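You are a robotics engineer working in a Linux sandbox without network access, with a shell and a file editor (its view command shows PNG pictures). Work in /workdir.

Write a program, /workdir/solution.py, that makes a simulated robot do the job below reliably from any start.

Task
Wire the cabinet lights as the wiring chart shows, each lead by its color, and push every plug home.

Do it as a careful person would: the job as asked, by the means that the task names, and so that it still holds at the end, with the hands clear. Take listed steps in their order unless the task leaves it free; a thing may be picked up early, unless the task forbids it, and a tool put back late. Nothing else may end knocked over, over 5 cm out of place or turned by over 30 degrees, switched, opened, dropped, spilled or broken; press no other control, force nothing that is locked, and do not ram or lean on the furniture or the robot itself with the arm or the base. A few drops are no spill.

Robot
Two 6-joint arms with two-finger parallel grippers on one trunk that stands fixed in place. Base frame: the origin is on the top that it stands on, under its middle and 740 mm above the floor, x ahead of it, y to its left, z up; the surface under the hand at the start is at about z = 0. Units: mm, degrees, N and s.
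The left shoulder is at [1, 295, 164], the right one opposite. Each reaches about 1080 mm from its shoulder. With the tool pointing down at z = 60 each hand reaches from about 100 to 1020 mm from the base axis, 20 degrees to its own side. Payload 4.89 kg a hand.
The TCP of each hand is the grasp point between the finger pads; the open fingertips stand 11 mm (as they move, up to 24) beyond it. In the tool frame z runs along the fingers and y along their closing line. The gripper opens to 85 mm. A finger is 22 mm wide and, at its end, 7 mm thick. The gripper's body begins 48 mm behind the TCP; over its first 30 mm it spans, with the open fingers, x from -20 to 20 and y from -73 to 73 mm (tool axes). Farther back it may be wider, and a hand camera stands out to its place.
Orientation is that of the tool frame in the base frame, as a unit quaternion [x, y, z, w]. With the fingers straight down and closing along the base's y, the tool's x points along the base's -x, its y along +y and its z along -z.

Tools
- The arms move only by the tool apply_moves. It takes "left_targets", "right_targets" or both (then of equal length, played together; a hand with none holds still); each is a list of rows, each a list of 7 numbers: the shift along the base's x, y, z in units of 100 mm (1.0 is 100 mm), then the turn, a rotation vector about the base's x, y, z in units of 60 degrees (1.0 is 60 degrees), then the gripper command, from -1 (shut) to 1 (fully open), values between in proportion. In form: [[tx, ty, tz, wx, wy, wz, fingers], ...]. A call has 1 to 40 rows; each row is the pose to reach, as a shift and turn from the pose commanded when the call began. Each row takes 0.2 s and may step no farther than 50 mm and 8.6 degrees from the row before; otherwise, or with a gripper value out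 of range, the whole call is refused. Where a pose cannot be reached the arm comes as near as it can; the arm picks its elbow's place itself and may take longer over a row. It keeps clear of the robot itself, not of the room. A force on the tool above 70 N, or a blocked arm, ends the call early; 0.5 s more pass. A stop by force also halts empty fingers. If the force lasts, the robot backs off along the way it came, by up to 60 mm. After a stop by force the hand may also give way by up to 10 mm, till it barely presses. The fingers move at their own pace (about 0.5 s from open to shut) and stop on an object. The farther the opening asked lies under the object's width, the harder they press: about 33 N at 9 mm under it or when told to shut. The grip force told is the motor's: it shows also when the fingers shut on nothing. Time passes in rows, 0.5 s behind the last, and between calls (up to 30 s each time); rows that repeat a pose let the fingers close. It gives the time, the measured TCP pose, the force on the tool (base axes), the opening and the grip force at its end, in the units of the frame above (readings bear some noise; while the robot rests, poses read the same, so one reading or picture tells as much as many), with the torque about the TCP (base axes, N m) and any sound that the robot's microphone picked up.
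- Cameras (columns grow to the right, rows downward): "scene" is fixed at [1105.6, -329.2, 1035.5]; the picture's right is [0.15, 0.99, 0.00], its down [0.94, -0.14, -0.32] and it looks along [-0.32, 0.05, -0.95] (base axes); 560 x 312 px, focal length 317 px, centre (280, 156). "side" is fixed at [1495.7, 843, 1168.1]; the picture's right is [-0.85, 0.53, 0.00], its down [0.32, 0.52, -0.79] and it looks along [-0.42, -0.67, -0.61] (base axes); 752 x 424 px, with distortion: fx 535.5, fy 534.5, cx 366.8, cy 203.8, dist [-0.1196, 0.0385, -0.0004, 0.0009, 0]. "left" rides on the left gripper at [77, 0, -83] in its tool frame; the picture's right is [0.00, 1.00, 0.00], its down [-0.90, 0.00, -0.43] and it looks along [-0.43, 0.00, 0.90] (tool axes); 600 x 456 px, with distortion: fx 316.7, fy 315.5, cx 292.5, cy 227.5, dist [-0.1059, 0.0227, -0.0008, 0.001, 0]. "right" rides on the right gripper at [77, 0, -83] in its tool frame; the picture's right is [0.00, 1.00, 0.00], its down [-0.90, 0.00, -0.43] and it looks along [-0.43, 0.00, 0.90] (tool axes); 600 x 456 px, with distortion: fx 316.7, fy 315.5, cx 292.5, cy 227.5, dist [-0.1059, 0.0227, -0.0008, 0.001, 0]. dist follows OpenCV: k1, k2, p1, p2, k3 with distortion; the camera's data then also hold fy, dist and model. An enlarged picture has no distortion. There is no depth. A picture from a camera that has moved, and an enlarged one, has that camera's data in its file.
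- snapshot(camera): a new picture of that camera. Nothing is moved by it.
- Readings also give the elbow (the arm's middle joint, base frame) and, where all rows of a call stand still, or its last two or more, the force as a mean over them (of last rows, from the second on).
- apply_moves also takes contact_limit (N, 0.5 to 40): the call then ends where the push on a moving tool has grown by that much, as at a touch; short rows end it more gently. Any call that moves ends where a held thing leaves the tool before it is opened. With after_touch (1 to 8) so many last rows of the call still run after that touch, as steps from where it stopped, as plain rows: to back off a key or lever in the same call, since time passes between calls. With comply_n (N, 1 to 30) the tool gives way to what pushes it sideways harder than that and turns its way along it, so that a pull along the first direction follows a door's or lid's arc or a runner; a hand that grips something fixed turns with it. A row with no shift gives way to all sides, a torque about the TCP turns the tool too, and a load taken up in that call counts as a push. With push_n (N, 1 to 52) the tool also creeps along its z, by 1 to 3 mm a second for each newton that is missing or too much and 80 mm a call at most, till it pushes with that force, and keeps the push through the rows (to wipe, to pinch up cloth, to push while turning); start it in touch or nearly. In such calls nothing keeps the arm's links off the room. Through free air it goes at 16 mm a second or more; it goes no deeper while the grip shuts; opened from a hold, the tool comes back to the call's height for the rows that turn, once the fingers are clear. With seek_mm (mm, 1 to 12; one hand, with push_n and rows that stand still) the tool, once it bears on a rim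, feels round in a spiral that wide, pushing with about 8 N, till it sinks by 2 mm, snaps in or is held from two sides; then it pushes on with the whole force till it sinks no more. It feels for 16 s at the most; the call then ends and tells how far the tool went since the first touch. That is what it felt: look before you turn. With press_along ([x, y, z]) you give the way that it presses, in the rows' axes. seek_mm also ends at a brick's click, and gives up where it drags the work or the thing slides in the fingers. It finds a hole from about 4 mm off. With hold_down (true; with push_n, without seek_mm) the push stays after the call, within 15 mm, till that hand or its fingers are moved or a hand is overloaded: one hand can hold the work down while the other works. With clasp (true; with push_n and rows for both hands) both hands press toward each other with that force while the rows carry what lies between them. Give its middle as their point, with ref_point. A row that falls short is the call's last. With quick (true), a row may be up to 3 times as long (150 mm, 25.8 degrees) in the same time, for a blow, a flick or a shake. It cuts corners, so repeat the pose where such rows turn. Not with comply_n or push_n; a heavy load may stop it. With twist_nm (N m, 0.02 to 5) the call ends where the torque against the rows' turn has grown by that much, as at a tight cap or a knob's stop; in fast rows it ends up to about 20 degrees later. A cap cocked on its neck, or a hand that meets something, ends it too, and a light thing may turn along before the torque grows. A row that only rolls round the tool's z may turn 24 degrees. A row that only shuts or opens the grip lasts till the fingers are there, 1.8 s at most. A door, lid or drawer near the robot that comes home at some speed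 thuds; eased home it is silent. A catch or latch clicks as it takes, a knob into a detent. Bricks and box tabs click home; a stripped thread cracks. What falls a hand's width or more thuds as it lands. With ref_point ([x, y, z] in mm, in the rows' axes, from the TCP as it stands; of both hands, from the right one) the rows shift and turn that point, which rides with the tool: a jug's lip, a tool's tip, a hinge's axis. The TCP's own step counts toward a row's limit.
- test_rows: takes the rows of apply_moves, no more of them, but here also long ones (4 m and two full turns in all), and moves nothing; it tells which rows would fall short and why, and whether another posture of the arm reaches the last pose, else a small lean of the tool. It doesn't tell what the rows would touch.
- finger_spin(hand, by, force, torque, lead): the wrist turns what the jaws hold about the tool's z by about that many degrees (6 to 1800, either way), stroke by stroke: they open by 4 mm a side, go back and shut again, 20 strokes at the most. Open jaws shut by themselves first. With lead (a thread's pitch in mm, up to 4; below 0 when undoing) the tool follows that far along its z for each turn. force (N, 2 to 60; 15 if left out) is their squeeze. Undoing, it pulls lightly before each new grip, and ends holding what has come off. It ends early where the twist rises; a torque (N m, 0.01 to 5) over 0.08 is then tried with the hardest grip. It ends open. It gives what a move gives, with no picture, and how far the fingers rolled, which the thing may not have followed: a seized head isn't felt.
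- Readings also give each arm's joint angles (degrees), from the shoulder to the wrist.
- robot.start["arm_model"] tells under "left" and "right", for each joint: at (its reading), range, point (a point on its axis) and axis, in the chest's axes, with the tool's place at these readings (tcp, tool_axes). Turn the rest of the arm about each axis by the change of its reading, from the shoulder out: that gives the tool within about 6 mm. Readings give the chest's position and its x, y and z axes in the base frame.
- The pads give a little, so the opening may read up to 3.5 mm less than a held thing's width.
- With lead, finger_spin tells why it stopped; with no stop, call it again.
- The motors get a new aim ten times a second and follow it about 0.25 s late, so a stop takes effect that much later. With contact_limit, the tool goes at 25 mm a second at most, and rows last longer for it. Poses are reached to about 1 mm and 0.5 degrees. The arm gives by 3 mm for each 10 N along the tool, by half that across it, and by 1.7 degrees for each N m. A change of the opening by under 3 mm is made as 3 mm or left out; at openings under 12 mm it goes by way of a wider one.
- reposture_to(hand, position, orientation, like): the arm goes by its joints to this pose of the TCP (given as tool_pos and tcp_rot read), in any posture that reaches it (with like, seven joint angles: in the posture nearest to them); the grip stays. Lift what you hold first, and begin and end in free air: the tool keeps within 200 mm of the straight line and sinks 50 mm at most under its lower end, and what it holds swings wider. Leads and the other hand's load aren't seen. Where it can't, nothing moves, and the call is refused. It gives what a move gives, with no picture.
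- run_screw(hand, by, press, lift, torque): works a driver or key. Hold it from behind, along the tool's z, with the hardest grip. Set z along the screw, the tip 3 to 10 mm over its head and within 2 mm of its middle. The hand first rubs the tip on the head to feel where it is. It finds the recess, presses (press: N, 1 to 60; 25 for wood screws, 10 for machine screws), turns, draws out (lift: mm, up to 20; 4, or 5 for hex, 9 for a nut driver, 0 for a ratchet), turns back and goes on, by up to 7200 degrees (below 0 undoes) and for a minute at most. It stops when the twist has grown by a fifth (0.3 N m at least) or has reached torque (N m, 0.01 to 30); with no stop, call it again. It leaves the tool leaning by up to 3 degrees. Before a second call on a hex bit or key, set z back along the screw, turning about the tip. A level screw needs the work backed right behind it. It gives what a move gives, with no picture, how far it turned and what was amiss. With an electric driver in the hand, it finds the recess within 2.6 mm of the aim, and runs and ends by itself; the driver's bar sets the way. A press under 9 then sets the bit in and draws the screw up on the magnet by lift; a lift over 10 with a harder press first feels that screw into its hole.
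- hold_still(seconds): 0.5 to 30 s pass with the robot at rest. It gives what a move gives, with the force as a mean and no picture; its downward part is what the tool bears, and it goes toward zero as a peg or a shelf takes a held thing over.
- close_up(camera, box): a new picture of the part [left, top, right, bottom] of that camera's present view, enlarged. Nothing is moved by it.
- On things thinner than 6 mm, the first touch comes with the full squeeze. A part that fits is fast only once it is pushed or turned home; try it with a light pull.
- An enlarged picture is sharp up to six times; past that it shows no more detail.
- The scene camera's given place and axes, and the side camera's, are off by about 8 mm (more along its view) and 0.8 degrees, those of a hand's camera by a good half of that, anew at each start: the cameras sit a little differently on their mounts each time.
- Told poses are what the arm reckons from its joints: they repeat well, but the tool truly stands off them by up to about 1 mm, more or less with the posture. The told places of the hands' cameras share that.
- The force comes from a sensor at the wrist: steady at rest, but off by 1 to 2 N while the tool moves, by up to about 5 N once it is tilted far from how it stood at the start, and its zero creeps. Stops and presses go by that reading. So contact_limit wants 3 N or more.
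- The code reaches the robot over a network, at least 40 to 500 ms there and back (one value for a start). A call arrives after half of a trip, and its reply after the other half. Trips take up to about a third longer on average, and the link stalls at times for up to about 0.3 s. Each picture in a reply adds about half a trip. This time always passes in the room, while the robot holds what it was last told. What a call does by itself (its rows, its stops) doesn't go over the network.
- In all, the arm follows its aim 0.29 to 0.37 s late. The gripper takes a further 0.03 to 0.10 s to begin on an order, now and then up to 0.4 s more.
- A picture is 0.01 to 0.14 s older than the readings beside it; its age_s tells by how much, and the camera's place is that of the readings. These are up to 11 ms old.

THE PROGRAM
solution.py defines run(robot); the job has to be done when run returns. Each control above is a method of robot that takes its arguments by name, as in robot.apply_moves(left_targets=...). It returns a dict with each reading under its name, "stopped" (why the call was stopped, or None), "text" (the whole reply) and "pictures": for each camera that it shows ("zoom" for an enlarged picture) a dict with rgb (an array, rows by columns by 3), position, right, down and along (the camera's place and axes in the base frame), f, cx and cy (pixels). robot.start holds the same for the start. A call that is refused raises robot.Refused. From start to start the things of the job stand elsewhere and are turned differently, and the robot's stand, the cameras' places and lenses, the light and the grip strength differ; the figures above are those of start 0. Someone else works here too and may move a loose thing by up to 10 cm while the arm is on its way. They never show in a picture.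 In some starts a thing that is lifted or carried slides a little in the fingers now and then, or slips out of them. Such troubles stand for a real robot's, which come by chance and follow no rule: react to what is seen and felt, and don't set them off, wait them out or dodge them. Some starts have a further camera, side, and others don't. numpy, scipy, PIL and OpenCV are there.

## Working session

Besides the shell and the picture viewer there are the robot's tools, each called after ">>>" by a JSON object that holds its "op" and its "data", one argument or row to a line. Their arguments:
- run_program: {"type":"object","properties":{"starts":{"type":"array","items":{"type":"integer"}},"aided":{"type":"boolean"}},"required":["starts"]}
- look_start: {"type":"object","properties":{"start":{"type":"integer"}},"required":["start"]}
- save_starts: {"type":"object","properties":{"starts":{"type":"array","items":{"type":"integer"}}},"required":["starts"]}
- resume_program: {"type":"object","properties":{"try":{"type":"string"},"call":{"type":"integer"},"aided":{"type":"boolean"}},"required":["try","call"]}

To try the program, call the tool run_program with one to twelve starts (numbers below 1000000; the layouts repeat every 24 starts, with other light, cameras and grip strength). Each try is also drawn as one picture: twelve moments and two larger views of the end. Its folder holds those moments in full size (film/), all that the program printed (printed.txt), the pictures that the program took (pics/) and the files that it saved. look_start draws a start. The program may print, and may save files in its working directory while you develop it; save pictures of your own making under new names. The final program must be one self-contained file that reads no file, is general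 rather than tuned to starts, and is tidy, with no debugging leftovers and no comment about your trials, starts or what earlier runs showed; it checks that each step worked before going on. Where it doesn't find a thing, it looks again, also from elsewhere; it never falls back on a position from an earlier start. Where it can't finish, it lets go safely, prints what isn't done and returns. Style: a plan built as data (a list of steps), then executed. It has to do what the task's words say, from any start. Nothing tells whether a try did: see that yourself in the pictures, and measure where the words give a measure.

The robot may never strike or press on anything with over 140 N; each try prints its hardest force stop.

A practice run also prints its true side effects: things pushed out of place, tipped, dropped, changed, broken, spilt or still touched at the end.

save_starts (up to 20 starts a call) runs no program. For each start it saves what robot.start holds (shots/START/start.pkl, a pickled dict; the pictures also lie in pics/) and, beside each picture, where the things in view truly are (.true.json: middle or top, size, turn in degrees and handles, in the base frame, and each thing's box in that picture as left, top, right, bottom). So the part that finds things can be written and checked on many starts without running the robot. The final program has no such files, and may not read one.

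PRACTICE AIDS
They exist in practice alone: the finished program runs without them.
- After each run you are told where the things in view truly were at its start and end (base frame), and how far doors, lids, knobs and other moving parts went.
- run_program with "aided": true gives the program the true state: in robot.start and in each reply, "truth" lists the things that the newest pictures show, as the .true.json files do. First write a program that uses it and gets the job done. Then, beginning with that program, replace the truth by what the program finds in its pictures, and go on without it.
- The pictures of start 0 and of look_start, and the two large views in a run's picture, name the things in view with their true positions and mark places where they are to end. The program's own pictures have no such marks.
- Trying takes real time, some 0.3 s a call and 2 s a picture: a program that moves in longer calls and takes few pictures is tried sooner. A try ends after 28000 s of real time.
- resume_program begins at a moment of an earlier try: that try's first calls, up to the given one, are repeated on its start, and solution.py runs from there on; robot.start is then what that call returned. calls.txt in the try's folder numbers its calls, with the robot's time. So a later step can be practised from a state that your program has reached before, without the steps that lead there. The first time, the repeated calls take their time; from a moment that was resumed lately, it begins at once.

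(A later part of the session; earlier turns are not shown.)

```bash
cd /workdir; grep -v '^move' runs/015_start71/log.txt | cut -c1-220 | head -250
```

```text
  #1 t 3.0 l pos [399.4 259.8 419.5] [ 0.   0.  -0.1] err [-0.5 -0.3 -0.5] F [ 0.   0.4 -0.1] open 85.3 j4 94.1   
  #2 t 4.4 r pos [ 537.7 -603.8  374.1] [0. 0. 0.] err [-0.1  0.2 -0.2] F [-0.3 -0.4  0.3] open 85.3 j4 85.6   
  #3 t 6.7 r pos [ 680.  -439.9  360.5] [0.1 0.  0. ] err [0.1 0.  0.5] F [-0.1 -0.2  0. ] open 85.3 j4 70.1   
  picture call 4 snapshot
rail 0.8024417161941528 [ 796.9 -472.9    0. ] 0.0
  #5 t 10.1 r pos [ 702.  -443.6  319.2] [ 0.1 30.   0. ] err [-0.1 -0.7 -0.4] F [ 0.5 -0.3  1.5] open 85.3 j4 33.3   
  picture call 6 snapshot
  #7 t 13.0 r pos [ 834.3 -472.8  147.6] [-0.2  0.1 -0. ] err [0.4 0.1 0.6] F [ 0.  -0.2  0.2] open 85.3 j4 61.6   
  picture call 8 snapshot
adjusted [ 0.76 -3.24  3.72  0.38 -0.34 -0.41] [ 791.07 -474.16    0.  ] 0.13 [] 0.07 3
chart {'red': [0, 1], 'yellow': [2, 6], 'blue': [3, 5], 'green': [4, 7]} [ 512.68 -495.31    0.  ] 0.12972922269318551
  #9 t 18.8 r pos [ 834.1 -578.3  147.9] [-140.   -20.1    0.3] err [-0.   0.5 -0.4] F [0.  0.9 0.8] open 85.3 j4 39.1   
  picture call 10 snapshot
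  #11 t 21.4 r pos [ 833.1 -428.7  148.4] [-139.9  -20.2   -0.1] err [-0.7  0.1  0.1] F [0.7 0.4 0.9] open 85.3 j4 39.8   
  picture call 12 snapshot
  #13 t 24.5 r pos [ 824.  -191.8  123.4] [-139.8  -19.8   -0.1] err [ 0.3 -0.1  0.1] F [ 0.4 -0.1  0.6] open 85.3 j4 25.2   
  picture call 14 snapshot
adjusted [ 0.35 -2.67  3.9   0.37 -0.35 -0.43] [ 791.71 -474.63    0.  ] 0.13 [] 0.08 4
holes [4, 5, 5] [-154.21  -56.31  -18.48   18.93   57.25  145.12  240.11  335.18]
adjusted [ 0.36 -2.62  3.52  0.41 -0.35 -0.35] [ 791.51 -474.61    0.  ] 0.05 [-154.7   -56.86  -18.9    19.08   57.23  145.23  240.21  335.35] 0.1 4
  #15 t 30.5 r pos [ 808.6 -103.9  296.7] [ 0.3 -0.   0.1] err [-0.4 -0.8 -0.3] F [ 0.4 -0.7  0. ] open 85.3 j4 26.6   
  picture call 16 snapshot
  plugs: y[ 24. 116.]/25 m0.89 e[-0.5  0.7  0. ]/-2 | y[61. 28.]/25 m0.87 e[0.  1.1 0. ]/-2 | y[126. 594.]/99 m0.62 e[-454.2  179.2    0. ]/-76 | b[ 66. 197.]/-18 m0.90 e[-0.9  0.6  0. ]/-1 | b[ 79. 286.]/-17 m0.91 e[-1.
  #17 t 36.3 r pos [ 838.5 -508.8  296.8] [-0.2  0.2 -0.1] err [-0.   0.5 -0.2] F [0.  0.1 0.3] open 85.3 j4 38.9   
  picture call 18 snapshot
  plugs: r[  41. -217.]/-4 m0.83 e[-0.1  0.3  0. ]/-1 | r[  50. -121.]/-4 m0.84 e[0.2 0.6 0. ]/-1 | y[ 24. 118.]/21 m0.89 e[-0.7 -0.9  0. ]/2 | y[61. 29.]/22 m0.78 e[-0.7 -0.   0. ]/1 | b[ 66. 198.]/-20 m0.90 e[-0.2 -0.2
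===== wire yellow lead into 1
  #19 t 41.5 r pos [ 891.8 -429.3  134.6] [22.7 -0.3 -0.1] err [0.4 0.4 0.6] F [ 0.2 -0.1  0.3] open 85.3 j4 46.7   
  picture call 20 snapshot
  plugs: r[  50. -120.]/-5 m0.91 e[0.3 0.  0. ]/-0 | y[ 23. 118.]/22 m0.93 e[-0.2 -1.   0. ]/1 | y[61. 29.]/23 m0.89 e[-0.2 -0.1  0. ]/-0 | b[ 66. 198.]/-19 m0.95 e[-0.1 -0.5  0. ]/0 | b[ 78. 287.]/-18 m0.93 e[-0.4 -0.8 
Grasp(back=3, yaw=0.0, pitch=0, roll=0, opening=24, entry=0, tips=2.0) plug [60.64 28.76  7.  ] 23.041332747077426
  #21 t 46.3 r pos [ 855.  -445.    83.9] [22.6  0.   0.4] err [ 0.1 -0.4 -0.1] F [0.1 0.  0.3] open 23.9 j4 61.1   
  #22 t 49.6 r pos [ 854.7 -444.9   25.9] [23.2 -0.2 -0. ] err [-0.2 -0.3 -0.1] F [0.3 0.5 0.7] open 23.9 j4 64.6 {'contact_limit': 5}  
  #23 t 51.0 r pos [ 854.7 -444.9   26.1] [23.2  0.2 -0.3] err [-0.2 -0.3  0.1] F [0.4 0.1 0.7] open 14.1 j4 64.3   
FAULT drop in carry 1
  #24 t 56.1 r pos [ 869.1 -470.    76.5] [0.6 0.  0. ] err [-0.4 -0.4 -0.5] F [ 0.2  0.2 -0.6] open 14.1 j4 57.5 {'contact_limit': 7}  
  #25 t 57.5 r pos [ 869.2 -469.9   77.3] [0.1 0.  0. ] err [0.1 0.1 0.8] F [0.  0.7 0.3] open 26.0 j4 57.4   
  #26 t 59.0 r pos [ 869.2 -469.9   77.3] [0.1 0.  0. ] err [0.1 0.1 0.8] F [ 0.2  0.6 -0.1] open 26.0 j4 57.4   
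  #27 t 60.4 r pos [ 869.2 -469.9   77.3] [0.1 0.  0. ] err [0.1 0.1 0.8] F [ 0.2  0.6 -0.2] open 0.0 j4 57.4   
  #28 t 64.4 r pos [ 838.9 -493.3   55.1] [-0.3 -0.   0. ] err [0.4 0.2 0.1] F [ 0.6 -0.2  0.1] open 0.0 j4 66.4 {'contact_limit': 7}  
TROUBLE the plug slipped out
  #29 t 65.9 r pos [ 838.9 -493.3   55. ] [-0.3 -0.   0. ] err [ 0.   0.  -0.1] F [ 0.5 -0.2  0.1] open 22.1 j4 66.4   
  #30 t 67.5 r pos [ 838.5 -493.1  115. ] [-0.3 -0.   0. ] err [-0.4  0.2  0. ] F [0.  0.4 0.2] open 22.1 j4 62.7   
===== wire yellow lead into 1
  #31 t 69.7 r pos [ 838.1 -509.3  297.4] [ 0.2 -0.   0. ] err [-0.4 -0.   0.4] F [0.3 0.3 0.1] open 85.3 j4 39.4   
  picture call 32 snapshot
  plugs: r[  41. -216.]/-4 m0.83 e[ 0.2 -0.   0. ]/-1 | r[  50. -121.]/-4 m0.84 e[0.1 0.3 0. ]/-1 | y[ 23. 118.]/23 m0.89 e[-1.1 -1.1  0. ]/1 | y[66.  2.]/27 m0.86 e[-0.9 -0.5  0. ]/-1 | b[ 69. 197.]/-26 m0.89 e[-0.1 -0.
  #33 t 74.9 r pos [ 895.4 -453.   133.8] [26.7 -0.1 -0.1] err [ 0.3  0.2 -0.2] F [ 0.  -0.3  0.1] open 85.3 j4 44.9   
  picture call 34 snapshot
  plugs: y[ 23. 118.]/24 m0.93 e[-0.7 -1.   0. ]/0 | y[66.  2.]/26 m0.89 e[-0.5 -0.5  0. ]/0 | b[ 69. 197.]/-25 m0.95 e[-0.4 -0.7  0. ]/1 | b[ 79. 288.]/-19 m0.93 e[-0.5 -1.4  0. ]/1
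Grasp(back=3, yaw=0.0, pitch=0, roll=0, opening=24, entry=0, tips=2.0) plug [65.71  2.22  7.  ] 25.91226318168533
  #35 t 80.1 r pos [ 859.6 -471.1   84.1] [26.  -0.1 -0.1] err [-0.3 -0.1  0.1] F [0.4 0.  0.4] open 23.9 j4 59.8   
  #36 t 83.6 r pos [ 860.5 -471.6   25.6] [26.  -0.1 -0.1] err [ 0.6 -0.6 -0.4] F [ 0.  -0.3  0.5] open 23.9 j4 62.6 {'contact_limit': 5}  
  #37 t 85.0 r pos [ 860.5 -471.5   25.9] [26.   0.3  0.4] err [ 0.6 -0.5 -0.1] F [-0.2 -0.3  0.6] open 14.1 j4 62.1   
  #38 t 91.0 r pos [ 839.3 -493.4   55.1] [0.1 0.1 0.1] err [0.8 0.1 0.1] F [0.5 0.3 0.3] open 14.1 j4 66.2 {'contact_limit': 7}  
  picture call 39 close_up
  held: nominal [ -3.   0. -19.] shift [-1.27  0.09  0.  ] pitch 0.0 match 0.863/0.867 true [-1.26 -0.63 -0.11]
  #40 t 94.3 r pos [ 814.7 -493.5   54.7] [ 0.1 -0.3  0.1] err [ 1.4  0.1 -0.3] F [ 6.8 -0.3 -2.4] open 14.1 j4 72.7 {'contact_limit': 28}  
  #41 t 95.7 r pos [ 808.3 -493.3   55. ] [ 0.1 -0.9  0.1] err [4.5 0.3 0. ] F [18.2 -0.6 -4.1] open 14.1 j4 74.8 {'contact_limit': 35} heard: snap 
pressed 6 -1.19 {'snap'}
  #42 t 97.0 r pos [ 808.5 -493.4   54.7] [-0.  -0.2  0.2] err [ 0.4  0.2 -0.3] F [ 2.7  1.2 -0.7] open 14.1 j4 74.0   
  #43 t 98.5 r pos [ 807.8 -494.1   54.7] [-0.   0.1 -0.2] err [-0.3 -0.5 -0.3] F [0.3 0.1 0.4] open 22.1 j4 73.8   
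  #44 t 100.1 r pos [ 807.9 -494.   115.3] [-0.   0.1 -0.2] err [0.1 0.1 0.3] F [-0.2 -0.3  0.2] open 22.1 j4 70.3   
===== wire red lead into IN
  #45 t 101.9 r pos [ 882.9 -598.8  133.6] [-4.1  0.2 -0.2] err [-0.8 -0.4 -0.4] F [-0.3 -0.1  0.1] open 85.3 j4 42.2   
  picture call 46 snapshot
  plugs: r[  41. -216.]/-4 m0.88 e[ 0.2 -0.1  0. ]/-1 | r[  50. -120.]/-6 m0.85 e[0.6 0.1 0. ]/1
FAULT wrong place [0, 13, 0]
Grasp(back=3, yaw=0.0, pitch=0, roll=0, opening=24, entry=0, tips=4.5) plug [  51.03 -107.52    7.  ] -5.588168015790394
  #47 t 106.3 r pos [ 845.7 -581.8   86.5] [-5.6  0.   0.1] err [0.1 0.6 0. ] F [ 0.5 -0.1  0.1] open 24.4 j4 59.3   
  #48 t 109.7 r pos [ 845.8 -582.6   37.9] [-5.5 -0.   0. ] err [ 0.2 -0.2  9.4] F [0.2 0.1 1.6] open 24.4 j4 61.9 {'contact_limit': 5}  STOP stopped in row 2 (right hand): the force on the tool changed by as much as was
TROUBLE the fingers met something on the way down
  #49 t 111.5 r pos [ 845.7 -582.7  114.9] [-5.5  0.   0.1] err [-0.1 -0.1 -0.1] F [ 0.3  0.1 -0.4] open 24.4 j4 57.2   
===== wire red lead into IN
  #50 t 112.9 r pos [ 884.6 -586.2  133.9] [-6.   0.   0.1] err [ 0.2 -0.  -0.1] F [ 0.2  0.  -0.1] open 85.3 j4 42.9   
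  picture call 51 snapshot
  plugs: r[  41. -216.]/-4 m0.88 e[ 0.2 -0.2  0. ]/-1 | r[  50. -121.]/-4 m0.87 e[ 0.5 -0.7  0. ]/-1
Grasp(back=3, yaw=0.0, pitch=0, roll=0, opening=24, entry=20, tips=2.0) plug [  49.94 -120.74    7.  ] -4.277708537003364
  #52 t 118.4 r pos [ 864.5 -597.    83.9] [-4.4 -0.5 -0.1] err [ 0.   0.  -0.1] F [0.2 0.4 0.2] open 23.9 j4 53.6   
  #53 t 121.8 r pos [ 865.2 -597.1   26.1] [-3.9  0.1  0.2] err [ 0.7 -0.1  0.1] F [ 0.4 -0.3  0.1] open 23.9 j4 56.1 {'contact_limit': 5}  
  #54 t 123.7 r pos [ 844.6 -595.5   25.7] [-3.9  0.   0.2] err [ 0.1  0.  -0.3] F [ 0.3 -0.2  0.5] open 23.9 j4 61.9 {'contact_limit': 5}  
  #55 t 125.1 r pos [ 844.7 -595.4   25.6] [-3.9  0.3 -0.4] err [ 0.2  0.1 -0.4] F [ 0.3 -0.3  0.3] open 14.1 j4 61.7   
  #56 t 133.4 r pos [ 838.7 -531.2   54.9] [ 0.3  0.2 -0.1] err [ 0.1  0.2 -0.1] F [0.1 0.  0.3] open 14.1 j4 65.1 {'contact_limit': 7}  
  picture call 57 close_up
  held: nominal [ -3.   0. -19.] shift [ 0.09  0.2  -0.  ] pitch 0.0 match 0.962/0.977 true [0.38 0.25 0.09]
  #58 t 136.6 r pos [ 814.  -531.6   54.9] [-0.2 -0.3  0. ] err [ 2.   0.1 -0.1] F [ 8.4  1.7 -2.2] open 14.1 j4 71.8 {'contact_limit': 28}  
  #59 t 137.9 r pos [ 807.2 -531.3   54.8] [-0.1 -0.8 -0.1] err [ 4.7  0.4 -0.2] F [17.2  0.1 -3.9] open 14.1 j4 73.9 {'contact_limit': 35} heard: snap 
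pressed 6 -1.01 {'snap'}
  #60 t 139.1 r pos [ 807.4 -531.4   54.5] [-0.2  0.   0.1] err [ 0.4  0.3 -0.5] F [ 3.1  2.4 -1.3] open 14.1 j4 73.0   
  #61 t 140.5 r pos [ 807.  -531.9   55.5] [-0.2  0.   0.1] err [ 0.  -0.2  0.5] F [-0.1  0.2  0.2] open 22.1 j4 73.0   
  #62 t 142.1 r pos [ 806.8 -531.9  115.2] [-0.2  0.   0.1] err [-0.2  0.   0.2] F [ 0.   0.  -0.5] open 22.1 j4 69.5   
===== wire red lead into SUPPLY
  #63 t 144.1 r pos [ 878.5 -694.   133.5] [-4.4  0.2  0.1] err [ 0.  -0.2 -0.5] F [0.  0.6 0.2] open 85.3 j4 33.4   
  picture call 64 snapshot
  plugs: r[  41. -214.]/9 m0.83 e[-0.3 -0.2  0. ]/-0
Grasp(back=3, yaw=0.0, pitch=0, roll=0, opening=24, entry=0, tips=2.0) plug [  40.59 -214.17    7.  ] 9.301339769198018
  #65 t 149.1 r pos [ 835.2 -688.1   84.6] [ 9.2 -0.3 -0.1] err [-0.   0.2  0.6] F [0.3 0.1 0. ] open 24.4 j4 54.5   
  #66 t 152.4 r pos [ 835.3 -688.    26. ] [9.8 0.2 0.2] err [0.1 0.3 0. ] F [0.3 0.7 0.5] open 24.4 j4 56.9 {'contact_limit': 5}  
  #67 t 153.9 r pos [ 835.4 -688.    26. ] [9.8 0.2 0.2] err [0.2 0.3 0. ] F [0.  0.5 0.6] open 14.1 j4 56.9   
  #68 t 162.4 r pos [ 838.8 -629.7   55.1] [0.6 0.1 0. ] err [ 0.2 -0.4  0.1] F [0.6 0.2 0. ] open 14.1 j4 59.8 {'contact_limit': 7}  
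  picture call 69 close_up
  held: nominal [ -3.   0. -19.] shift [-0.47  0.19 -0.  ] pitch 0.0 match 0.957/0.973 true [ 0.24 -0.27 -0.11]
FAULT drop before the push
  #70 t 164.7 r pos [ 821.4 -629.3   55.3] [0.1 0.  0. ] err [0.3 0.2 0.3] F [ 0.1  0.3 -0.2] open 14.1 j4 64.5   
  #71 t 166.1 r pos [ 821.4 -629.4   55. ] [-0.5  0.1 -0. ] err [ 0.3  0.1 -0. ] F [0.3 0.2 0.1] open 26.0 j4 64.4   
  #72 t 167.5 r pos [ 821.4 -629.4   55. ] [-0.5  0.1 -0. ] err [ 0.3  0.1 -0. ] F [ 0.3  0.3 -0.2] open 26.0 j4 64.4   
  #73 t 168.9 r pos [ 821.4 -629.4   55. ] [-0.5  0.1 -0. ] err [ 0.3  0.1 -0. ] F [ 0.5  0.5 -0.1] open 0.0 j4 64.4   
  #74 t 170.7 r pos [ 812.6 -629.3   54.2] [-0.5  0.1 -0. ] err [-0.   0.2 -0.8] F [0.4 0.  0.2] open 0.0 j4 66.7 {'contact_limit': 28}  
pressed 6 3.45 set()
pressed 9 3.45 set()
  #75 t 171.9 r pos [ 812.6 -629.1   54.2] [-0.5  0.1 -0. ] err [ 0.5  0.4 -0.8] F [ 0.1 -0.3  0.5] open 0.0 j4 66.7   
  #76 t 173.4 r pos [ 812.1 -629.9   55.1] [-0.5  0.1 -0. ] err [ 0.  -0.4  0.1] F [ 0.3  0.1 -0.2] open 22.1 j4 66.7   
  #77 t 175.0 r pos [ 811.9 -629.9  114.6] [-0.5  0.1 -0. ] err [-0.2  0.  -0.4] F [ 0.   0.2 -0.1] open 22.1 j4 63.1   
  #78 t 176.8 r pos [ 893.9 -521.9  117.1] [-0.2  0.1 -0. ] err [0.3 1.4 0.1] F [ 0.1  0.1 -0.6] open 85.3 j4 44.8   
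  picture call 79 snapshot
inspect 0 -83.02 0.0 0.0
inspect 1 -0.32 0.12 0.89
inspect 2 -0.54 0.5 0.94
  #80 t 180.2 r pos [ 893.  -235.7  116.7] [-0.2  0.1 -0. ] err [-0.3 -1.5 -0.3] F [ 0.   0.5 -0.1] open 85.3 j4 39.9   
  picture call 81 snapshot
===== wire red lead into SUPPLY
  #82 t 183.2 r pos [ 808.3 -103.   297.5] [ 0.3 -0.1  0.1] err [-0.7  0.1  0.5] F [-0.5  0.5 -0.3] open 85.3 j4 26.4   
  picture call 83 snapshot
  plugs: y[ 21. 116.]/25 m0.90 e[-1.6  1.9  0. ]/-2 | y[128. 630.]/-93 m0.63 e[519.1 -78.6   0. ]/116 | y[126. 594.]/97 m0.64 e[-460.3  166.2    0. ]/-74 | b[ 75. 190.]/-39 m0.90 e[-1.  -0.1  0. ]/-1 | b[ 80. 285.]/-26 m
  #84 t 189.1 r pos [ 839.4 -509.4  296.7] [ 0.3 -0.   0.2] err [ 0.9 -0.1 -0.3] F [0.5 0.9 0.1] open 85.3 j4 39.0   
  picture call 85 snapshot
  plugs: r[  24. -148.]/-0 m0.82 e[-0.2  0.7  0. ]/-2 | y[ 19. 117.]/22 m0.89 e[-0.8  0.1  0. ]/1 | b[ 75. 191.]/-41 m0.90 e[-0.  -0.6  0. ]/1 | b[ 79. 285.]/-27 m0.91 e[-0.1 -0.5  0. ]/1
  #86 t 194.1 r pos [ 878.6 -622.2  134. ] [-0.2  0.   0.2] err [-0.   0.5  0. ] F [0.  0.3 0.3] open 85.3 j4 42.1   
  picture call 87 snapshot
  plugs: r[  23. -148.]/-1 m0.84 e[0.1 0.1 0. ]/-1
Grasp(back=3, yaw=0.0, pitch=0, roll=0, opening=24, entry=0, tips=2.0) plug [  23.27 -147.51    7.  ] -1.3335598306293956
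  #88 t 199.1 r pos [ 817.3 -622.3   83.8] [-1.3 -0.2 -0.5] err [-0.6 -0.1 -0.2] F [0.  0.  0.1] open 23.9 j4 64.9   
  #89 t 202.5 r pos [ 818.3 -622.5   26.3] [-1.3  0.2 -0.2] err [ 0.4 -0.3  0.3] F [-0.1  0.4  0.3] open 23.9 j4 66.9 {'contact_limit': 5}  
  #90 t 203.9 r pos [ 818.2 -622.5   26.2] [-1.3  0.2 -0.2] err [ 0.3 -0.3  0.2] F [-0.2  0.6  0.5] open 14.1 j4 66.9   
FAULT drop in carry 5
  #91 t 212.9 r pos [ 865.  -623.5   77.1] [134.8   0.1   0.2] err [0.5 0.  0.1] F [0.4 0.5 0.1] open 14.1 j4 51.5 {'contact_limit': 7}  
  #92 t 214.3 r pos [ 865.  -623.5   77.1] [134.8   0.1   0.2] err [0. 0. 0.] F [0.9 0.4 0. ] open 26.0 j4 51.5   
  #93 t 215.8 r pos [ 865.  -623.5   77.1] [134.8   0.1   0.2] err [0. 0. 0.] F [0.4 0.5 0.1] open 26.0 j4 51.5   
  #94 t 217.2 r pos [ 865.  -623.5   77. ] [134.8   0.1   0.2] err [ 0.   0.  -0.1] F [0.4 0.4 0.1] open 0.0 j4 51.5   
  #95 t 223.6 r pos [ 838.8 -629.7   55.1] [-0.   0.2 -0.2] err [ 0.2 -0.4  0.1] F [0.4 0.4 0.1] open 0.0 j4 59.7 {'contact_limit': 7}  
TROUBLE the plug slipped out
  #96 t 224.9 r pos [ 838.8 -629.6   55. ] [-0.   0.3 -0.2] err [ 0.   0.1 -0.1] F [0.3 0.6 0.4] open 22.1 j4 59.7   
  #97 t 226.6 r pos [ 838.8 -629.5  115. ] [-0.   0.2 -0.2] err [0.  0.1 0. ] F [ 0.1  0.6 -0.3] open 22.1 j4 55.8   
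===== wire red lead into SUPPLY
  #98 t 228.8 r pos [ 838.1 -508.5  297.3] [0. 0. 0.] err [-0.4  0.8  0.3] F [ 0.2  0.  -0.7] open 85.3 j4 39.4   
  picture call 99 snapshot
  plugs: r[  92. -180.]/53 m0.84 e[0.9 0.2 0. ]/0 | y[ 19. 117.]/22 m0.89 e[-0.7  0.1  0. ]/1 | b[ 75. 191.]/-41 m0.90 e[ 0.4 -0.4  0. ]/1 | b[ 79. 285.]/-27 m0.91 e[ 0.  -0.5  0. ]/1
  #100 t 234.1 r pos [ 909.3 -622.9  133.9] [52.8 -0.1  0.1] err [ 0.3 -1.5 -0.1] F [-0.3  0.5  0.3] open 85.3 j4 28.3   
  picture call 101 snapshot
  plugs: r[  92. -179.]/53 m0.87 e[ 0.3 -0.3  0. ]/0
Grasp(back=3, yaw=0.0, pitch=0, roll=0, opening=24, entry=0, tips=2.0) plug [  91.89 -179.49    7.  ] 52.74472583374037
  #102 t 239.8 r pos [ 884.9 -650.7   84.4] [53.  -0.1 -0.1] err [-0.5  0.9  0.4] F [-0.4  0.  -0.1] open 23.9 j4 41.7   
  #103 t 243.2 r pos [ 885.7 -651.2   25. ] [53.  0.  0.] err [ 0.3  0.4 -1. ] F [0.4 0.3 0.3] open 23.9 j4 45.3 {'contact_limit': 5}  
  #104 t 244.6 r pos [ 885.7 -651.2   25.1] [53.  -0.1 -0.1] err [ 0.3  0.4 -0.9] F [0.2 0.6 0.2] open 14.1 j4 45.3   
  #105 t 250.7 r pos [ 838.9 -629.2   54.3] [ 0.1 -0.1 -0.1] err [ 0.3  0.1 -0.7] F [0.4 0.5 0. ] open 14.1 j4 60.1 {'contact_limit': 7}  
  picture call 106 close_up
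  held: nominal [ -3.   0. -19.] shift [0.09 0.15 0.  ] pitch 0.0 match 0.958/0.972 true [0.06 0.24 0.71]
  #107 t 253.9 r pos [ 814.2 -629.2   54.8] [ 0.2 -0.2  0.2] err [ 2.1  0.2 -0.2] F [ 8.7 -0.1 -3.6] open 14.1 j4 66.5 {'contact_limit': 28}  
  #108 t 255.2 r pos [ 807.4 -629.5   54.9] [ 0.1 -0.7  0.2] err [ 4.8 -0.1 -0.1] F [18.4 -0.6 -4.7] open 14.1 j4 68.6 {'contact_limit': 35} heard: snap 
pressed 6 -0.93 {'snap'}
  #109 t 256.4 r pos [ 807.7 -629.5   54.5] [0.1 0.2 0.3] err [ 0.6 -0.1 -0.5] F [ 2.9  0.3 -3. ] open 14.1 j4 67.6   
  #110 t 258.5 r pos [ 807.8 -629.3   55.5] [0.1 0.2 0.3] err [0.7 0.1 0.5] F [ 0.3  0.  -0.3] open 22.1 j4 67.6   
  #111 t 260.1 r pos [ 808.1 -629.8  115.2] [0.1 0.6 0.5] err [ 0.3 -0.5  0.2] F [-0.2  0.4 -0.4] open 22.1 j4 63.3   
===== wire blue lead into 2
  #112 t 262.9 r pos [ 897.5 -309.8  133.4] [-41.    0.1  -0.1] err [-0.2  1.2 -0.6] F [ 0.2  0.2 -0.1] open 85.3 j4 41.4   
  picture call 113 snapshot
  plugs: y[ 20. 116.]/25 m0.91 e[-0.8  1.   0. ]/-2 | b[ 74. 191.]/-40 m0.95 e[ 0.6 -0.4  0. ]/-0 | b[ 79. 286.]/-27 m0.94 e[ 0.5 -0.8  0. ]/1
Grasp(back=3, yaw=0.0, pitch=0, roll=0, opening=24, entry=0, tips=2.0) plug [ 74.45 191.22   7.  ] -39.61071486370222
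  #114 t 267.1 r pos [ 867.9 -285.7   84.6] [-39.8  -0.4   0.2] err [-0.2 -0.5  0.6] F [ 0.3 -0.1  0.1] open 24.4 j4 55.0   
  #115 t 270.4 r pos [ 868.6 -286.    25.5] [-39.8   0.1   0.1] err [ 0.5 -0.8 -0.5] F [-0.3  0.6  0. ] open 24.4 j4 57.6 {'contact_limit': 5}  
  #116 t 271.9 r pos [ 868.6 -286.    25.6] [-39.3   0.1  -0. ] err [ 0.5 -0.8 -0.4] F [-0.1  0.4  0.1] open 14.1 j4 57.6   
  #117 t 283.6 r pos [ 838.8 -455.8   54.8] [0.2 0.3 0.2] err [ 0.3 -0.3 -0.2] F [0.4 0.9 0. ] open 14.1 j4 66.6 {'contact_limit': 7}  
  picture call 118 close_up
  held: nominal [ -3.   0. -19.] shift [-0.33  0.36 -0.  ] pitch 0.0 match 0.974/0.977 true [-0.69 -0.26  0.18]
  #119 t 286.7 r pos [ 813.8 -455.5   54.9] [ 0.2 -0.3 -0. ] err [ 1.5  0.4 -0.1] F [ 6.9  2.2 -1.1] open 14.1 j4 73.6 {'contact_limit': 28}  
  #120 t 288.1 r pos [ 807.8 -455.3   55.1] [ 0.2 -1.  -0. ] err [5.  0.6 0.1] F [19.1  2.  -4.5] open 14.1 j4 75.7 {'contact_limit': 35} heard: snap 
pressed 6 -0.69 {'snap'}
  #121 t 289.4 r pos [ 808.1 -455.4   54.7] [ 0.1 -0.2  0.1] err [ 0.5  0.5 -0.3] F [ 3.5  2.7 -1.1] open 14.1 j4 74.8   
  #122 t 291.3 r pos [ 808.1 -455.4   54.8] [ 0.1 -0.3  0.1] err [ 0.5  0.5 -0.2] F [0.3 0.1 0. ] open 22.1 j4 74.8   
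  #123 t 292.9 r pos [ 808.  -455.8  115.7] [ 0.1 -0.3  0.1] err [-0.1 -0.4  0.7] F [ 0.4  0.4 -0.7] open 22.1 j4 71.2   
===== wire yellow lead into RANGE
  #124 t 294.9 r pos [ 871.6 -340.6  133.3] [24.2  0.  -0.6] err [ 0.1  0.5 -0.7] F [ 0.1  0.4 -0.2] open 84.8 j4 52.0   
  picture call 125 snapshot
  plugs: b[106. 236.]/-49 m0.95 e[ 1.1 -0.8  0. ]/0
  #126 t 300.4 r pos [ 838.3 -510.   297. ] [ 0.2 -0.1  0.6] err [-0.2 -0.7  0. ] F [-0.1  0.3  0.2] open 84.8 j4 39.2   
  picture call 127 snapshot
  plugs: y[21. 13.]/-0 m0.88 e[-1.2 -0.7  5. ]/-1 | b[106. 235.]/-50 m0.90 e[ 0.5 -0.5  0. ]/1
  #128 t 304.5 r pos [ 879.1 -460.5  134.1] [-0.2 -0.  -0.1] err [0.6 1.  0.1] F [0.1 0.5 0. ] open 84.8 j4 50.2   
  picture call 129 snapshot
  plugs: 
  #130 t 308.7 r pos [ 837.8 -509.7  297.2] [-0.2 -0.1 -0.1] err [-0.7 -0.4  0.2] F [0.6 0.9 0. ] open 84.8 j4 39.5   
  picture call 131 snapshot
  plugs: y[20. 13.]/1 m0.90 e[-0.5 -0.3  5. ]/-2 | b[106. 236.]/-51 m0.90 e[ 0.7 -0.7  0. ]/2
  #132 t 313.6 r pos [ 878.9 -460.8  134.2] [ 1.3  0.3 -0.1] err [0.4 0.1 0.2] F [0.  0.5 0.4] open 84.8 j4 49.6   
  picture call 133 snapshot
  plugs: b[105. 236.]/-50 m0.96 e[ 1.  -0.4  0. ]/1
  #134 t 317.9 r pos [ 838.5 -509.9  296.7] [ 0.1 -0.5  0.1] err [-0.  -0.6 -0.3] F [ 0.4  0.7 -0.5] open 84.8 j4 40.2   
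  picture call 135 snapshot
  plugs: y[20. 13.]/0 m0.90 e[-0.7 -0.4  5. ]/-1 | b[106. 235.]/-51 m0.90 e[ 0.6 -0.6  0. ]/2
  #136 t 322.9 r pos [ 878.4 -460.   134.1] [ 0.1  0.2 -0.1] err [-0.1  1.3  0.1] F [-0.1  0.1 -0.2] open 84.8 j4 50.1   
  picture call 137 snapshot
  plugs: b[106. 236.]/-50 m0.96 e[ 0.8 -0.8  0. ]/1
TROUBLE the plug isn't found
  #138 t 326.8 r pos [ 878.3 -460.3  134.2] [ 0.1  0.2 -0.1] err [-0.1 -0.3  0.1] F [0.  0.1 0.3] open 84.8 j4 50.1   
===== wire yellow lead into RANGE
  #139 t 328.9 r pos [ 838.3 -510.   296.9] [0.1 0.2 0. ] err [-0.2 -0.7 -0.1] F [ 0.4  0.6 -0.2] open 84.8 j4 39.1   
  picture call 140 snapshot
  plugs: y[20. 13.]/0 m0.91 e[-0.6 -0.4  5. ]/-1 | b[106. 235.]/-51 m0.90 e[ 0.3 -0.7  0. ]/2
  #141 t 333.1 r pos [ 879.3 -461.   134.3] [ 0.6 -0.1  0.1] err [0.8 0.2 0.3] F [0.  0.6 0.7] open 84.8 j4 50.4   
  picture call 142 snapshot
  plugs: b[105. 236.]/-49 m0.96 e[ 1.  -0.6  0. ]/0
  #143 t 337.1 r pos [ 838.1 -509.1  296.6] [ 0.1 -0.1  0.1] err [-0.4  0.2 -0.4] F [ 0.2  0.4 -0.7] open 84.8 j4 39.6   
  picture call 144 snapshot
  plugs: y[20. 13.]/3 m0.91 e[-0.5 -0.   5. ]/-4 | b[106. 236.]/-51 m0.90 e[ 0.8 -0.6  0. ]/2
  #145 t 341.9 r pos [ 878.7 -460.5  134. ] [ 2.3 -0.1 -0.1] err [ 0.3 -0.6  0. ] F [0.  0.2 0.3] open 84.8 j4 50.6   
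  picture call 146 snapshot
  plugs: b[106. 236.]/-49 m0.95 e[ 0.8 -0.7  0. ]/0
  #147 t 346.1 r pos [ 837.6 -509.3  297.2] [ 0.3  0.1 -0.1] err [-0.9 -0.   0.2] F [ 0.3  0.4 -0.2] open 84.8 j4 39.2   
  picture call 148 snapshot
  plugs: y[20. 13.]/1 m0.89 e[-0.6 -0.   5. ]/-2 | b[  32. -268.]/-88 m0.63 e[-287.2   -7.5   29. ]/88 | b[106. 235.]/-51 m0.91 e[ 0.4 -0.5  0. ]/2
  #149 t 350.9 r pos [ 878.9 -459.9  133.7] [ 1.1 -0.2  0.1] err [ 0.4  1.2 -0.3] F [0.4 0.4 0.4] open 84.8 j4 50.5   
  picture call 150 snapshot
  plugs: b[105. 236.]/-49 m0.95 e[ 1.1 -0.5  0. ]/0
  #151 t 354.7 r pos [ 838.4 -510.   297.3] [ 0.2  0.3 -0.1] err [-0.1 -0.7  0.3] F [ 0.6  1.  -0.1] open 84.8 j4 38.7   
  picture call 152 snapshot
  plugs: y[21. 13.]/0 m0.89 e[-1.3 -0.6  5. ]/-1 | b[106. 235.]/-50 m0.90 e[ 0.4 -0.5  0. ]/1
  #153 t 359.5 r pos [ 878.6 -460.8  133.9] [-0.3 -0.1  0.1] err [ 0.1  0.5 -0.1] F [-0.2  0.4 -0.3] open 84.8 j4 50.4   
  picture call 154 snapshot
  plugs: 
TROUBLE the plug isn't found
  #155 t 363.1 r pos [ 878.4 -461.1  133.9] [-0.3 -0.1  0.1] err [-0.2 -0.3  0. ] F [-0.3  0.4  0.4] open 84.8 j4 50.5   
===== wire yellow lead into RANGE
  #156 t 365.2 r pos [ 838.5 -509.4  296.8] [ 0.2  0.  -0.1] err [-0.  -0.1 -0.2] F [ 0.3  0.  -0.1] open 84.8 j4 39.4   
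  picture call 157 snapshot
  plugs: y[21. 13.]/1 m0.89 e[-1.2 -0.5  5. ]/-2 | b[  32. -268.]/-89 m0.63 e[-286.9  -17.1   29. ]/89 | b[106. 235.]/-50 m0.91 e[ 0.5 -0.8  0. ]/1
  #158 t 369.9 r pos [ 879.1 -460.9  133.9] [ 0.8 -0.   0.2] err [ 0.6 -0.1 -0.1] F [ 0.1  0.7 -0.1] open 84.8 j4 50.2   
  picture call 159 snapshot
  plugs: b[105. 236.]/-49 m0.96 e[ 1.  -0.5  0. ]/0
  #160 t 374.0 r pos [ 838.  -509.6  297.7] [ 0.2  0.  -0.3] err [-0.5 -0.3  0.7] F [ 0.6  0.6 -0.4] open 84.8 j4 39.4   
  picture call 161 snapshot
  plugs: y[20. 14.]/-0 m0.90 e[-0.8 -1.1  5. ]/-1 | b[106. 236.]/-51 m0.90 e[ 0.8 -1.1  0. ]/2
  #162 t 378.8 r pos [ 879.  -460.7  133.6] [-0.3 -0.1  0.2] err [ 0.5  0.3 -0.4] F [0.6 0.3 0.1] open 84.8 j4 50.4   
  picture call 163 snapshot
  plugs: 
  #164 t 382.8 r pos [ 838.3 -509.6  297.4] [0.2 0.2 0. ] err [-0.2 -0.3  0.4] F [0.4 0.1 0.1] open 84.8 j4 38.8   
  picture call 165 snapshot
  plugs: y[20. 13.]/2 m0.90 e[-0.5 -0.4  5. ]/-3 | b[106. 236.]/-50 m0.91 e[ 0.8 -0.9  0. ]/1
  #166 t 387.6 r pos [ 878.5 -459.8  133.2] [ 1.3 -0.2  0.1] err [ 0.   0.5 -0.8] F [-0.1 -0.2  0.5] open 84.8 j4 50.7   
  picture call 167 snapshot
  plugs: b[105. 236.]/-49 m0.96 e[ 1.3 -0.6  0. ]/0
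```

```bash
cd /workdir; ls runs/015_start71/pics | head -60; grep -n -v '^  #' runs/015_start71/log.txt | cut -c1-260 | sed -n '190,420p' | grep -v 'picture call' | head -150
```

```text
000_left.json
000_left.png
000_right.json
000_right.png
000_scene.json
000_scene.png
000_side.json
000_side.png
005_right.json
005_right.png
007_right.json
007_right.png
010_right.json
010_right.png
013_right.json
013_right.png
015_right.json
015_right.png
018_right.json
018_right.png
021_right.json
021_right.png
024_right.json
024_right.png
027_right.json
027_right.png
043_right.json
043_right.png
046_right.json
046_right.png
053_zoom.json
053_zoom.png
061_right.json
061_right.png
068_right.json
068_right.png
077_zoom.json
077_zoom.png
085_right.json
085_right.png
092_zoom.json
092_zoom.png
103_right.json
103_right.png
105_right.json
105_right.png
108_right.json
108_right.png
110_right.json
110_right.png
113_right.json
113_right.png
127_right.json
127_right.png
129_right.json
129_right.png
135_zoom.json
135_zoom.png
143_right.json
143_right.png
359:  plugs: y[20.  9.]/-11 m0.89 e[-1.4  2.4  4. ]/12 | b[ 21. 145.]/-18 m0.93 e[ 0.5 -0.   0. ]/-0
360:Grasp(back=6, yaw=0.0, pitch=0, roll=0, opening=24, entry=0, tips=2.0) plug [ 21.13 144.79   7.  ] -17.548547866063064
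366:  held: nominal [ -6.   0. -19.] shift [-0.06  0.11  0.  ] pitch 0.0 match 0.982/0.985 true [-0.2  -0.51 -0.2 ]
369:pressed 6 -1.22 {'snap'}
373:===== wire green lead into 3
376:  plugs: y[131. 587.]/-8 m0.63 e[ -29.1 -592.4    4. ]/16 | b[205. 581.]/-13 m0.68 e[ -88.2 -468.8   29. ]/13 | g[ 58. 445.]/-39 m0.95 e[-0.2 -0.9  0. ]/-0 | g[117. 520.]/-39 m0.96 e[ 0.1 -0.8  0. ]/-0
377:Grasp(back=3, yaw=0.0, pitch=0, roll=0, opening=24, entry=0, tips=2.0) plug [ 57.56 445.12   7.  ] -38.77941653181303
381:FAULT drop in carry 11
387:TROUBLE the plug slipped out
390:===== wire green lead into 3
393:  plugs: y[20.  5.]/9 m0.89 e[-0.6 -0.8  4. ]/-1 | b[  32. -268.]/-88 m0.63 e[-286.8   -7.3   29. ]/88 | g[ 71. 257.]/32 m0.89 e[-0.9 -0.7  0. ]/0
396:  plugs: g[ 71. 256.]/33 m0.95 e[-0.3 -0.2  0. ]/-1 | g[117. 520.]/-40 m0.94 e[ 0.2 -0.8  0. ]/1
397:FAULT wrong place [-24, 3, 0]
398:Grasp(back=3, yaw=0.0, pitch=0, roll=0, opening=24, entry=0, tips=2.0) plug [ 48.98 245.46   7.  ] 32.665069073301474
404:  held: nominal [ -3.   0. -19.] shift [25.33  0.9   1.63] pitch -10.8 match 0.698/0.773 true [24.73 -1.11 -0.05]
405:TROUBLE the plug has shifted in the fingers
410:===== wire green lead into 3
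413:  plugs: g[89. 74.]/5 m0.95 e[-0.5 -0.6  0. ]/-0
414:Grasp(back=3, yaw=0.0, pitch=0, roll=0, opening=24, entry=0, tips=2.0) plug [88.97 74.2   7.  ] 5.203182246331589
420:  held: nominal [ -3.   0. -19.] shift [-1.13  0.14 -0.  ] pitch 0.0 match 0.977/0.982 true [-0.69  0.01 -0.12]
423:pressed 6 -1.43 {'snap'}
427:===== wire green lead into PANTRY
430:  plugs: y[126. 595.]/93 m0.62 e[-583.3  141.8    4. ]/-85 | y[127. 625.]/-89 m0.72 e[ 617.9 -121.4    4. ]/97 | g[163. 319.]/-78 m0.89 e[-0.4 -0.5  0. ]/-0
433:  plugs: y[20. -5.]/-19 m0.83 e[-3.8  8.7  4. ]/27 | g[163. 320.]/-78 m0.95 e[ 0.8 -0.5  0. ]/0
434:TROUBLE there is no way to grip the plug
436:===== wire green lead into PANTRY
439:  plugs: y[20. -5.]/-19 m0.84 e[-3.2  8.6  4. ]/27 | g[163. 320.]/-78 m0.95 e[ 0.8 -0.2  0. ]/0
440:TROUBLE there is no way to grip the plug
442:===== wire green lead into PANTRY
445:  plugs: y[20. -4.]/-19 m0.86 e[-3.1  8.3  4. ]/27 | g[163. 320.]/-78 m0.95 e[ 0.8 -0.3  0. ]/0
446:TROUBLE there is no way to grip the plug
448:===== wire green lead into PANTRY
451:  plugs: g[163. 320.]/-78 m0.95 e[ 0.7 -0.4  0. ]/-0
452:TROUBLE there is no way to grip the plug
456:inspect 0 -0.56 -0.6 0.92
457:inspect 1 -0.17 0.12 0.89
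458:inspect 2 -0.31 0.72 0.83
459:inspect 3 -1.29 0.91 0.92
460:inspect 4 -1.22 0.55 0.97
463:inspect 5 -1.01 -0.2 0.97
464:===== wire yellow lead into RANGE
467:  plugs: y[19.  5.]/8 m0.95 e[ 0.3 -0.1  4. ]/0
468:Grasp(back=38, yaw=0.0, pitch=0, roll=0, opening=24, entry=0, tips=1.0) plug [19.18  4.65  7.  ] 7.555015704156166
473:TROUBLE the lead is caught
480:inspect 0 -0.58 -0.57 0.93
481:inspect 1 -0.25 -0.02 0.89
482:inspect 2 0.22 0.52 0.8
483:inspect 3 9.64 -12.93 0.79
484:inspect 4 -1.17 0.23 0.98
487:inspect 5 -1.13 -0.16 0.96
488:===== wire yellow lead into RANGE
491:  plugs: b[23. 12.]/1 m0.86 e[-0.2 -1.7 16. ]/2
494:  plugs: y[126. 594.]/88 m0.70 e[-594.7   77.8    0. ]/-78 | y[127. 628.]/-92 m0.71 e[628.6 -77.6   0. ]/102 | b[202. 588.]/101 m0.63 e[-398.2  271.5   29. ]/-101
495:TROUBLE there is no way to grip the plug
497:===== wire yellow lead into RANGE
500:  plugs: y[125. 595.]/89 m0.69 e[-594.3   84.     0. ]/-79 | b[203. 587.]/101 m0.64 e[-397.3  272.4   29. ]/-101
503:  plugs: y[26. 18.]/-23 m0.62 e[  6.7 -13.4   0. ]/33 | g[163. 320.]/-79 m0.92 e[ 0.2 -0.4  0. ]/1
506:  plugs: b[25. 13.]/-0 m0.93 e[-2.1 -2.8 16. ]/3 | g[163. 319.]/-78 m0.90 e[-0.1  0.2  0. ]/0
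509:  plugs: y[127. 626.]/-89 m0.66 e[ 621.7 -113.     0. ]/99 | y[132. 587.]/-8 m0.62 e[ -20.7 -593.5    0. ]/18 | g[163. 319.]/-79 m0.91 e[-0.2 -0.4  0. ]/1
512:  plugs: b[21. -4.]/7 m0.91 e[ 3. 14. 16.]/-4 | g[163. 320.]/-78 m0.94 e[0.5 0.1 0. ]/0
515:  plugs: b[20. 10.]/2 m0.87 e[ 2.6  0.1 16. ]/1
518:  plugs: b[23. 24.]/-6 m0.93 e[  0.8 -13.5  16. ]/9
521:  plugs: y[127. 594.]/90 m0.68 e[-591.3  103.4    0. ]/-80 | y[128. 627.]/-91 m0.68 e[626.5 -85.8   0. ]/101
524:  plugs: b[   7. -272.]/-90 m0.62 e[-282.6   17.6   16. ]/93 | b[26. 26.]/-7 m0.95 e[ -2. -16.  16.]/10
527:  plugs: y[126. 609.]/-91 m0.63 e[608.5 -84.7   0. ]/101 | y[127. 627.]/-89 m0.66 e[ 622.9 -110.9    0. ]/99
530:  plugs: g[163. 320.]/-78 m0.95 e[ 0.4 -0.1  0. ]/0
533:  plugs: g[163. 318.]/-77 m0.76 e[-1.2  0.4  0. ]/-1
536:  plugs: b[24.  5.]/6 m0.91 e[-1.2  5.9 16. ]/-3 | g[162. 319.]/-78 m0.93 e[0.1 0.6 0. ]/0
539:  plugs: b[25. 16.]/-2 m0.91 e[-2.  -5.6 16. ]/5
542:  plugs: b[24. 27.]/-8 m0.95 e[  0.1 -16.2  16. ]/11
545:  plugs: y[125. 594.]/89 m0.69 e[-593.7   87.3    0. ]/-79 | b[204. 588.]/105 m0.64 e[-380.7  296.4   29. ]/-105
546:TROUBLE there is no way to grip the plug
548:===== wire yellow lead into RANGE
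551:  plugs: y[126. 594.]/99 m0.62 e[-568.7  191.     0. ]/-89 | g[163. 319.]/-79 m0.91 e[-0.  -0.3  0. ]/1
554:  plugs: b[25. 14.]/-1 m0.93 e[-2.4 -3.3 16. ]/4 | b[  32. -267.]/-88 m0.62 e[-278.2    1.    16. ]/91 | g[163. 320.]/-78 m0.91 e[ 0.2 -0.3  0. ]/0
557:  plugs: y[126. 626.]/-88 m0.65 e[ 619.1 -121.8    0. ]/98 | g[163. 319.]/-78 m0.91 e[-0.1 -0.3  0. ]/0
560:  plugs: b[22. -3.]/7 m0.92 e[ 2.6 13.7 16. ]/-4 | g[163. 320.]/-78 m0.95 e[ 0.8 -0.1  0. ]/0
563:  plugs: b[20. 10.]/2 m0.86 e[ 2.6  0.  16. ]/1
566:  plugs: b[23. 24.]/-6 m0.93 e[  0.9 -13.2  16. ]/9
569:  plugs: y[127. 595.]/91 m0.69 e[-590.8  107.1    0. ]/-81 | y[128. 627.]/-91 m0.67 e[625.8 -94.4   0. ]/101 | b[253. 583.]/-170 m0.63 e[313.9 389.   29. ]/170
572:  plugs: b[   7. -272.]/-91 m0.62 e[-283.1    9.    16. ]/94 | b[26. 26.]/-7 m0.95 e[ -2.  -16.1  16. ]/10
575:  plugs: y[127. 604.]/89 m0.63 e[-603.6   84.9    0. ]/-79 | y[127. 627.]/-89 m0.66 e[ 622.2 -111.4    0. ]/99
578:  plugs: g[163. 320.]/-78 m0.94 e[ 0.4 -0.1  0. ]/0
581:  plugs: y[27. 10.]/-7 m0.70 e[ 0.6 -7.7  0. ]/17 | g[163. 319.]/-77 m0.79 e[-0.6  0.4  0. ]/-1
584:  plugs: b[24.  5.]/6 m0.91 e[-1.2  6.  16. ]/-3 | g[162. 320.]/-78 m0.94 e[0.4 0.2 0. ]/0
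587:  plugs: b[25. 16.]/-2 m0.92 e[-1.9 -5.5 16. ]/5
590:  plugs: b[24. 27.]/-8 m0.95 e[  0.3 -16.4  16. ]/11
593:  plugs: y[127. 595.]/94 m0.63 e[-584.1  139.5    0. ]/-84 | y[127. 625.]/-88 m0.64 e[ 619.1 -119.2    0. ]/98
594:TROUBLE there is no way to grip the plug
596:===== wire green lead into PANTRY
600:  plugs: y[32.  2.]/14 m0.66 e[-4.9  2.2  0. ]/-4 | b[ 30. -13.]/-127 m0.66 e[-14.6 -19.9  16. ]/130 | g[163. 320.]/-78 m0.95 e[ 0.6 -0.3  0. ]/0
601:TROUBLE there is no way to grip the plug
603:===== wire green lead into PANTRY
606:  plugs: b[ 28. -14.]/-130 m0.67 e[-15.5 -20.1  16. ]/133 | g[163. 320.]/-78 m0.95 e[ 0.6 -0.2  0. ]/0
607:TROUBLE there is no way to grip the plug
609:===== wire green lead into PANTRY
612:  plugs: b[ 19. -20.]/22 m0.78 e[14.6 27.1 16. ]/-19 | g[163. 320.]/-78 m0.95 e[ 0.8 -0.3  0. ]/0
613:TROUBLE there is no way to grip the plug
615:===== wire green lead into PANTRY
618:  plugs: b[ 27. -14.]/-130 m0.67 e[-15.8 -19.9  16. ]/133 | g[163. 320.]/-78 m0.95 e[ 0.7 -0.2  0. ]/0
619:TROUBLE there is no way to grip the plug
623:inspect 0 -0.5 -0.34 0.92
624:inspect 1 -0.37 0.27 0.89
625:inspect 2 0.22 0.87 0.8
626:inspect 4 -1.02 0.56 0.97
629:inspect 5 -1.07 -0.11 0.96
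630:===== wire blue lead into 2
633:  plugs: b[23.  9.]/3 m0.88 e[-0.1  1.1 16. ]/-0
634:Grasp(back=38, yaw=0.0, pitch=16, roll=0, opening=19, entry=0, tips=1.0) plug [22.71  9.5   7.  ] 3.415260005989924
639:TROUBLE the plug has to be gripped anew, in a better place
643:===== wire blue lead into 2
646:  plugs: b[40. 16.]/5 m0.86 e[-1.1 -1.1 15. ]/-0
647:Grasp(back=3, yaw=0.0, pitch=0, roll=0, opening=24, entry=0, tips=4.5) plug [39.5  15.77  7.  ] 5.161770119837032
653:  held: nominal [ -3.    0.  -21.5] shift [8.73 0.05 0.  ] pitch 0.0 match 0.965/0.982 true [-1.77 -0.16 15.87]
654:TROUBLE the plug has shifted in the fingers
659:===== wire blue lead into 2
662:  plugs: b[43. 20.]/12 m0.84 e[-0.9  0.3 16. ]/-1
663:Grasp(back=3, yaw=0.0, pitch=0, roll=0, opening=24, entry=-20, tips=2.0) plug [43.44 20.49  7.  ] 11.895506841010166
670:  held: nominal [ -3.   0. -19.] shift [-3.03  0.23 20.7 ] pitch -3.2 match 0.954/0.983 true [-1.1  -0.12 16.2 ]
673:pressed 6 2.22 set()
675:pressed 9 0.81 set()
681:inspect 0 -0.38 -0.27 0.92
682:inspect 1 -0.12 0.34 0.89
683:inspect 2 -0.2 0.72 0.94
684:inspect 3 9.32 -3.99 0.84
685:inspect 4 -0.88 0.47 0.97
688:inspect 5 -0.84 -0.31 0.97
689:===== wire blue lead into 2
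692:  plugs: y[128. 630.]/-94 m0.64 e[619.2 -65.3   0. ]/101 | y[126. 594.]/98 m0.63 e[-557.9  181.     0. ]/-91 | g[163. 318.]/-80 m0.93 e[-0.3 -1.   0. ]/0
695:  plugs: b[24. 22.]/4 m0.93 e[-2.9 -2.7 18. ]/2 | b[  33. -268.]/-87 m0.62 e[-287.4    1.7   18. ]/93 | g[162. 318.]/-80 m0.91 e[-0.2 -0.5  0. ]/0
698:  plugs: b[22. 20.]/7 m0.84 e[-0.8  0.  18. ]/-1
699:Grasp(back=3, yaw=0.0, pitch=0, roll=0, opening=24, entry=0, tips=2.0) plug [22.27 19.65  7.  ] 6.757210127772471
705:  held: nominal [ -3.   0. -19.] shift [-1.36  0.13 21.41] pitch 0.3 match 0.923/0.969 true [ 0.  -0.6 17.2]
708:pressed 6 3.56 set()
710:pressed 9 1.75 set()
711:TROUBLE the plug didn't go home
717:===== wire yellow lead into RANGE
720:  plugs: b[  32. -268.]/-88 m0.63 e[-289.9   27.1   17. ]/91 | b[54. 26.]/0 m0.93 e[-4.3 -3.2 17. ]/3 | g[162. 318.]/-80 m0.90 e[-0.2 -0.7  0. ]/0
723:  plugs: y[128. 630.]/-93 m0.64 e[618.4 -39.6   0. ]/102 | y[126. 594.]/95 m0.63 e[-570.3  122.8    0. ]/-86 | b[55.  4.]/17 m0.94 e[-0.2 19.2 17. ]/-14 | g[163. 318.]/-81 m0.92 e[-0.4 -0.8  0. ]/1
726:  plugs: b[49. 23.]/3 m0.87 e[ 0.3 -0.3 17. ]/-0
729:  plugs: y[51. 12.]/17 m0.72 e[0.  3.3 0. ]/-8 | b[52. 37.]/-8 m0.95 e[ -0.3 -14.7  17. ]/11
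732:  plugs: y[51. 16.]/8 m0.72 e[-0.8 -0.2  0. ]/1 | g[162. 319.]/-80 m0.92 e[ 0.3 -0.3  0. ]/0
733:Grasp(back=6, yaw=0.0, pitch=16, roll=0, opening=19, entry=-30, tips=4.5) plug [51.26 15.84  7.  ] 8.055181623899129
736:TROUBLE the fingers met something on the way down
738:===== wire yellow lead into RANGE
741:  plugs: y[54. -2.]/30 m0.89 e[-0.1  0.6  1. ]/-0 | b[43. 23.]/-3 m0.94 e[-0.5 -0.6  0. ]/1
742:Grasp(back=38, yaw=0.0, pitch=0, roll=0, opening=24, entry=0, tips=1.0) plug [53.87 -1.94  7.  ] 30.1735885579425
747:TROUBLE the plug has to be gripped anew, in a better place
752:===== wire yellow lead into RANGE
755:  plugs: y[ 92. 107.]/-3 m0.88 e[-0.5  0.   0. ]/1 | b[73. 34.]/-12 m0.94 e[-0.2 -0.1  3. ]/1 | g[162. 318.]/-81 m0.94 e[-0.  -0.4  0. ]/1
```

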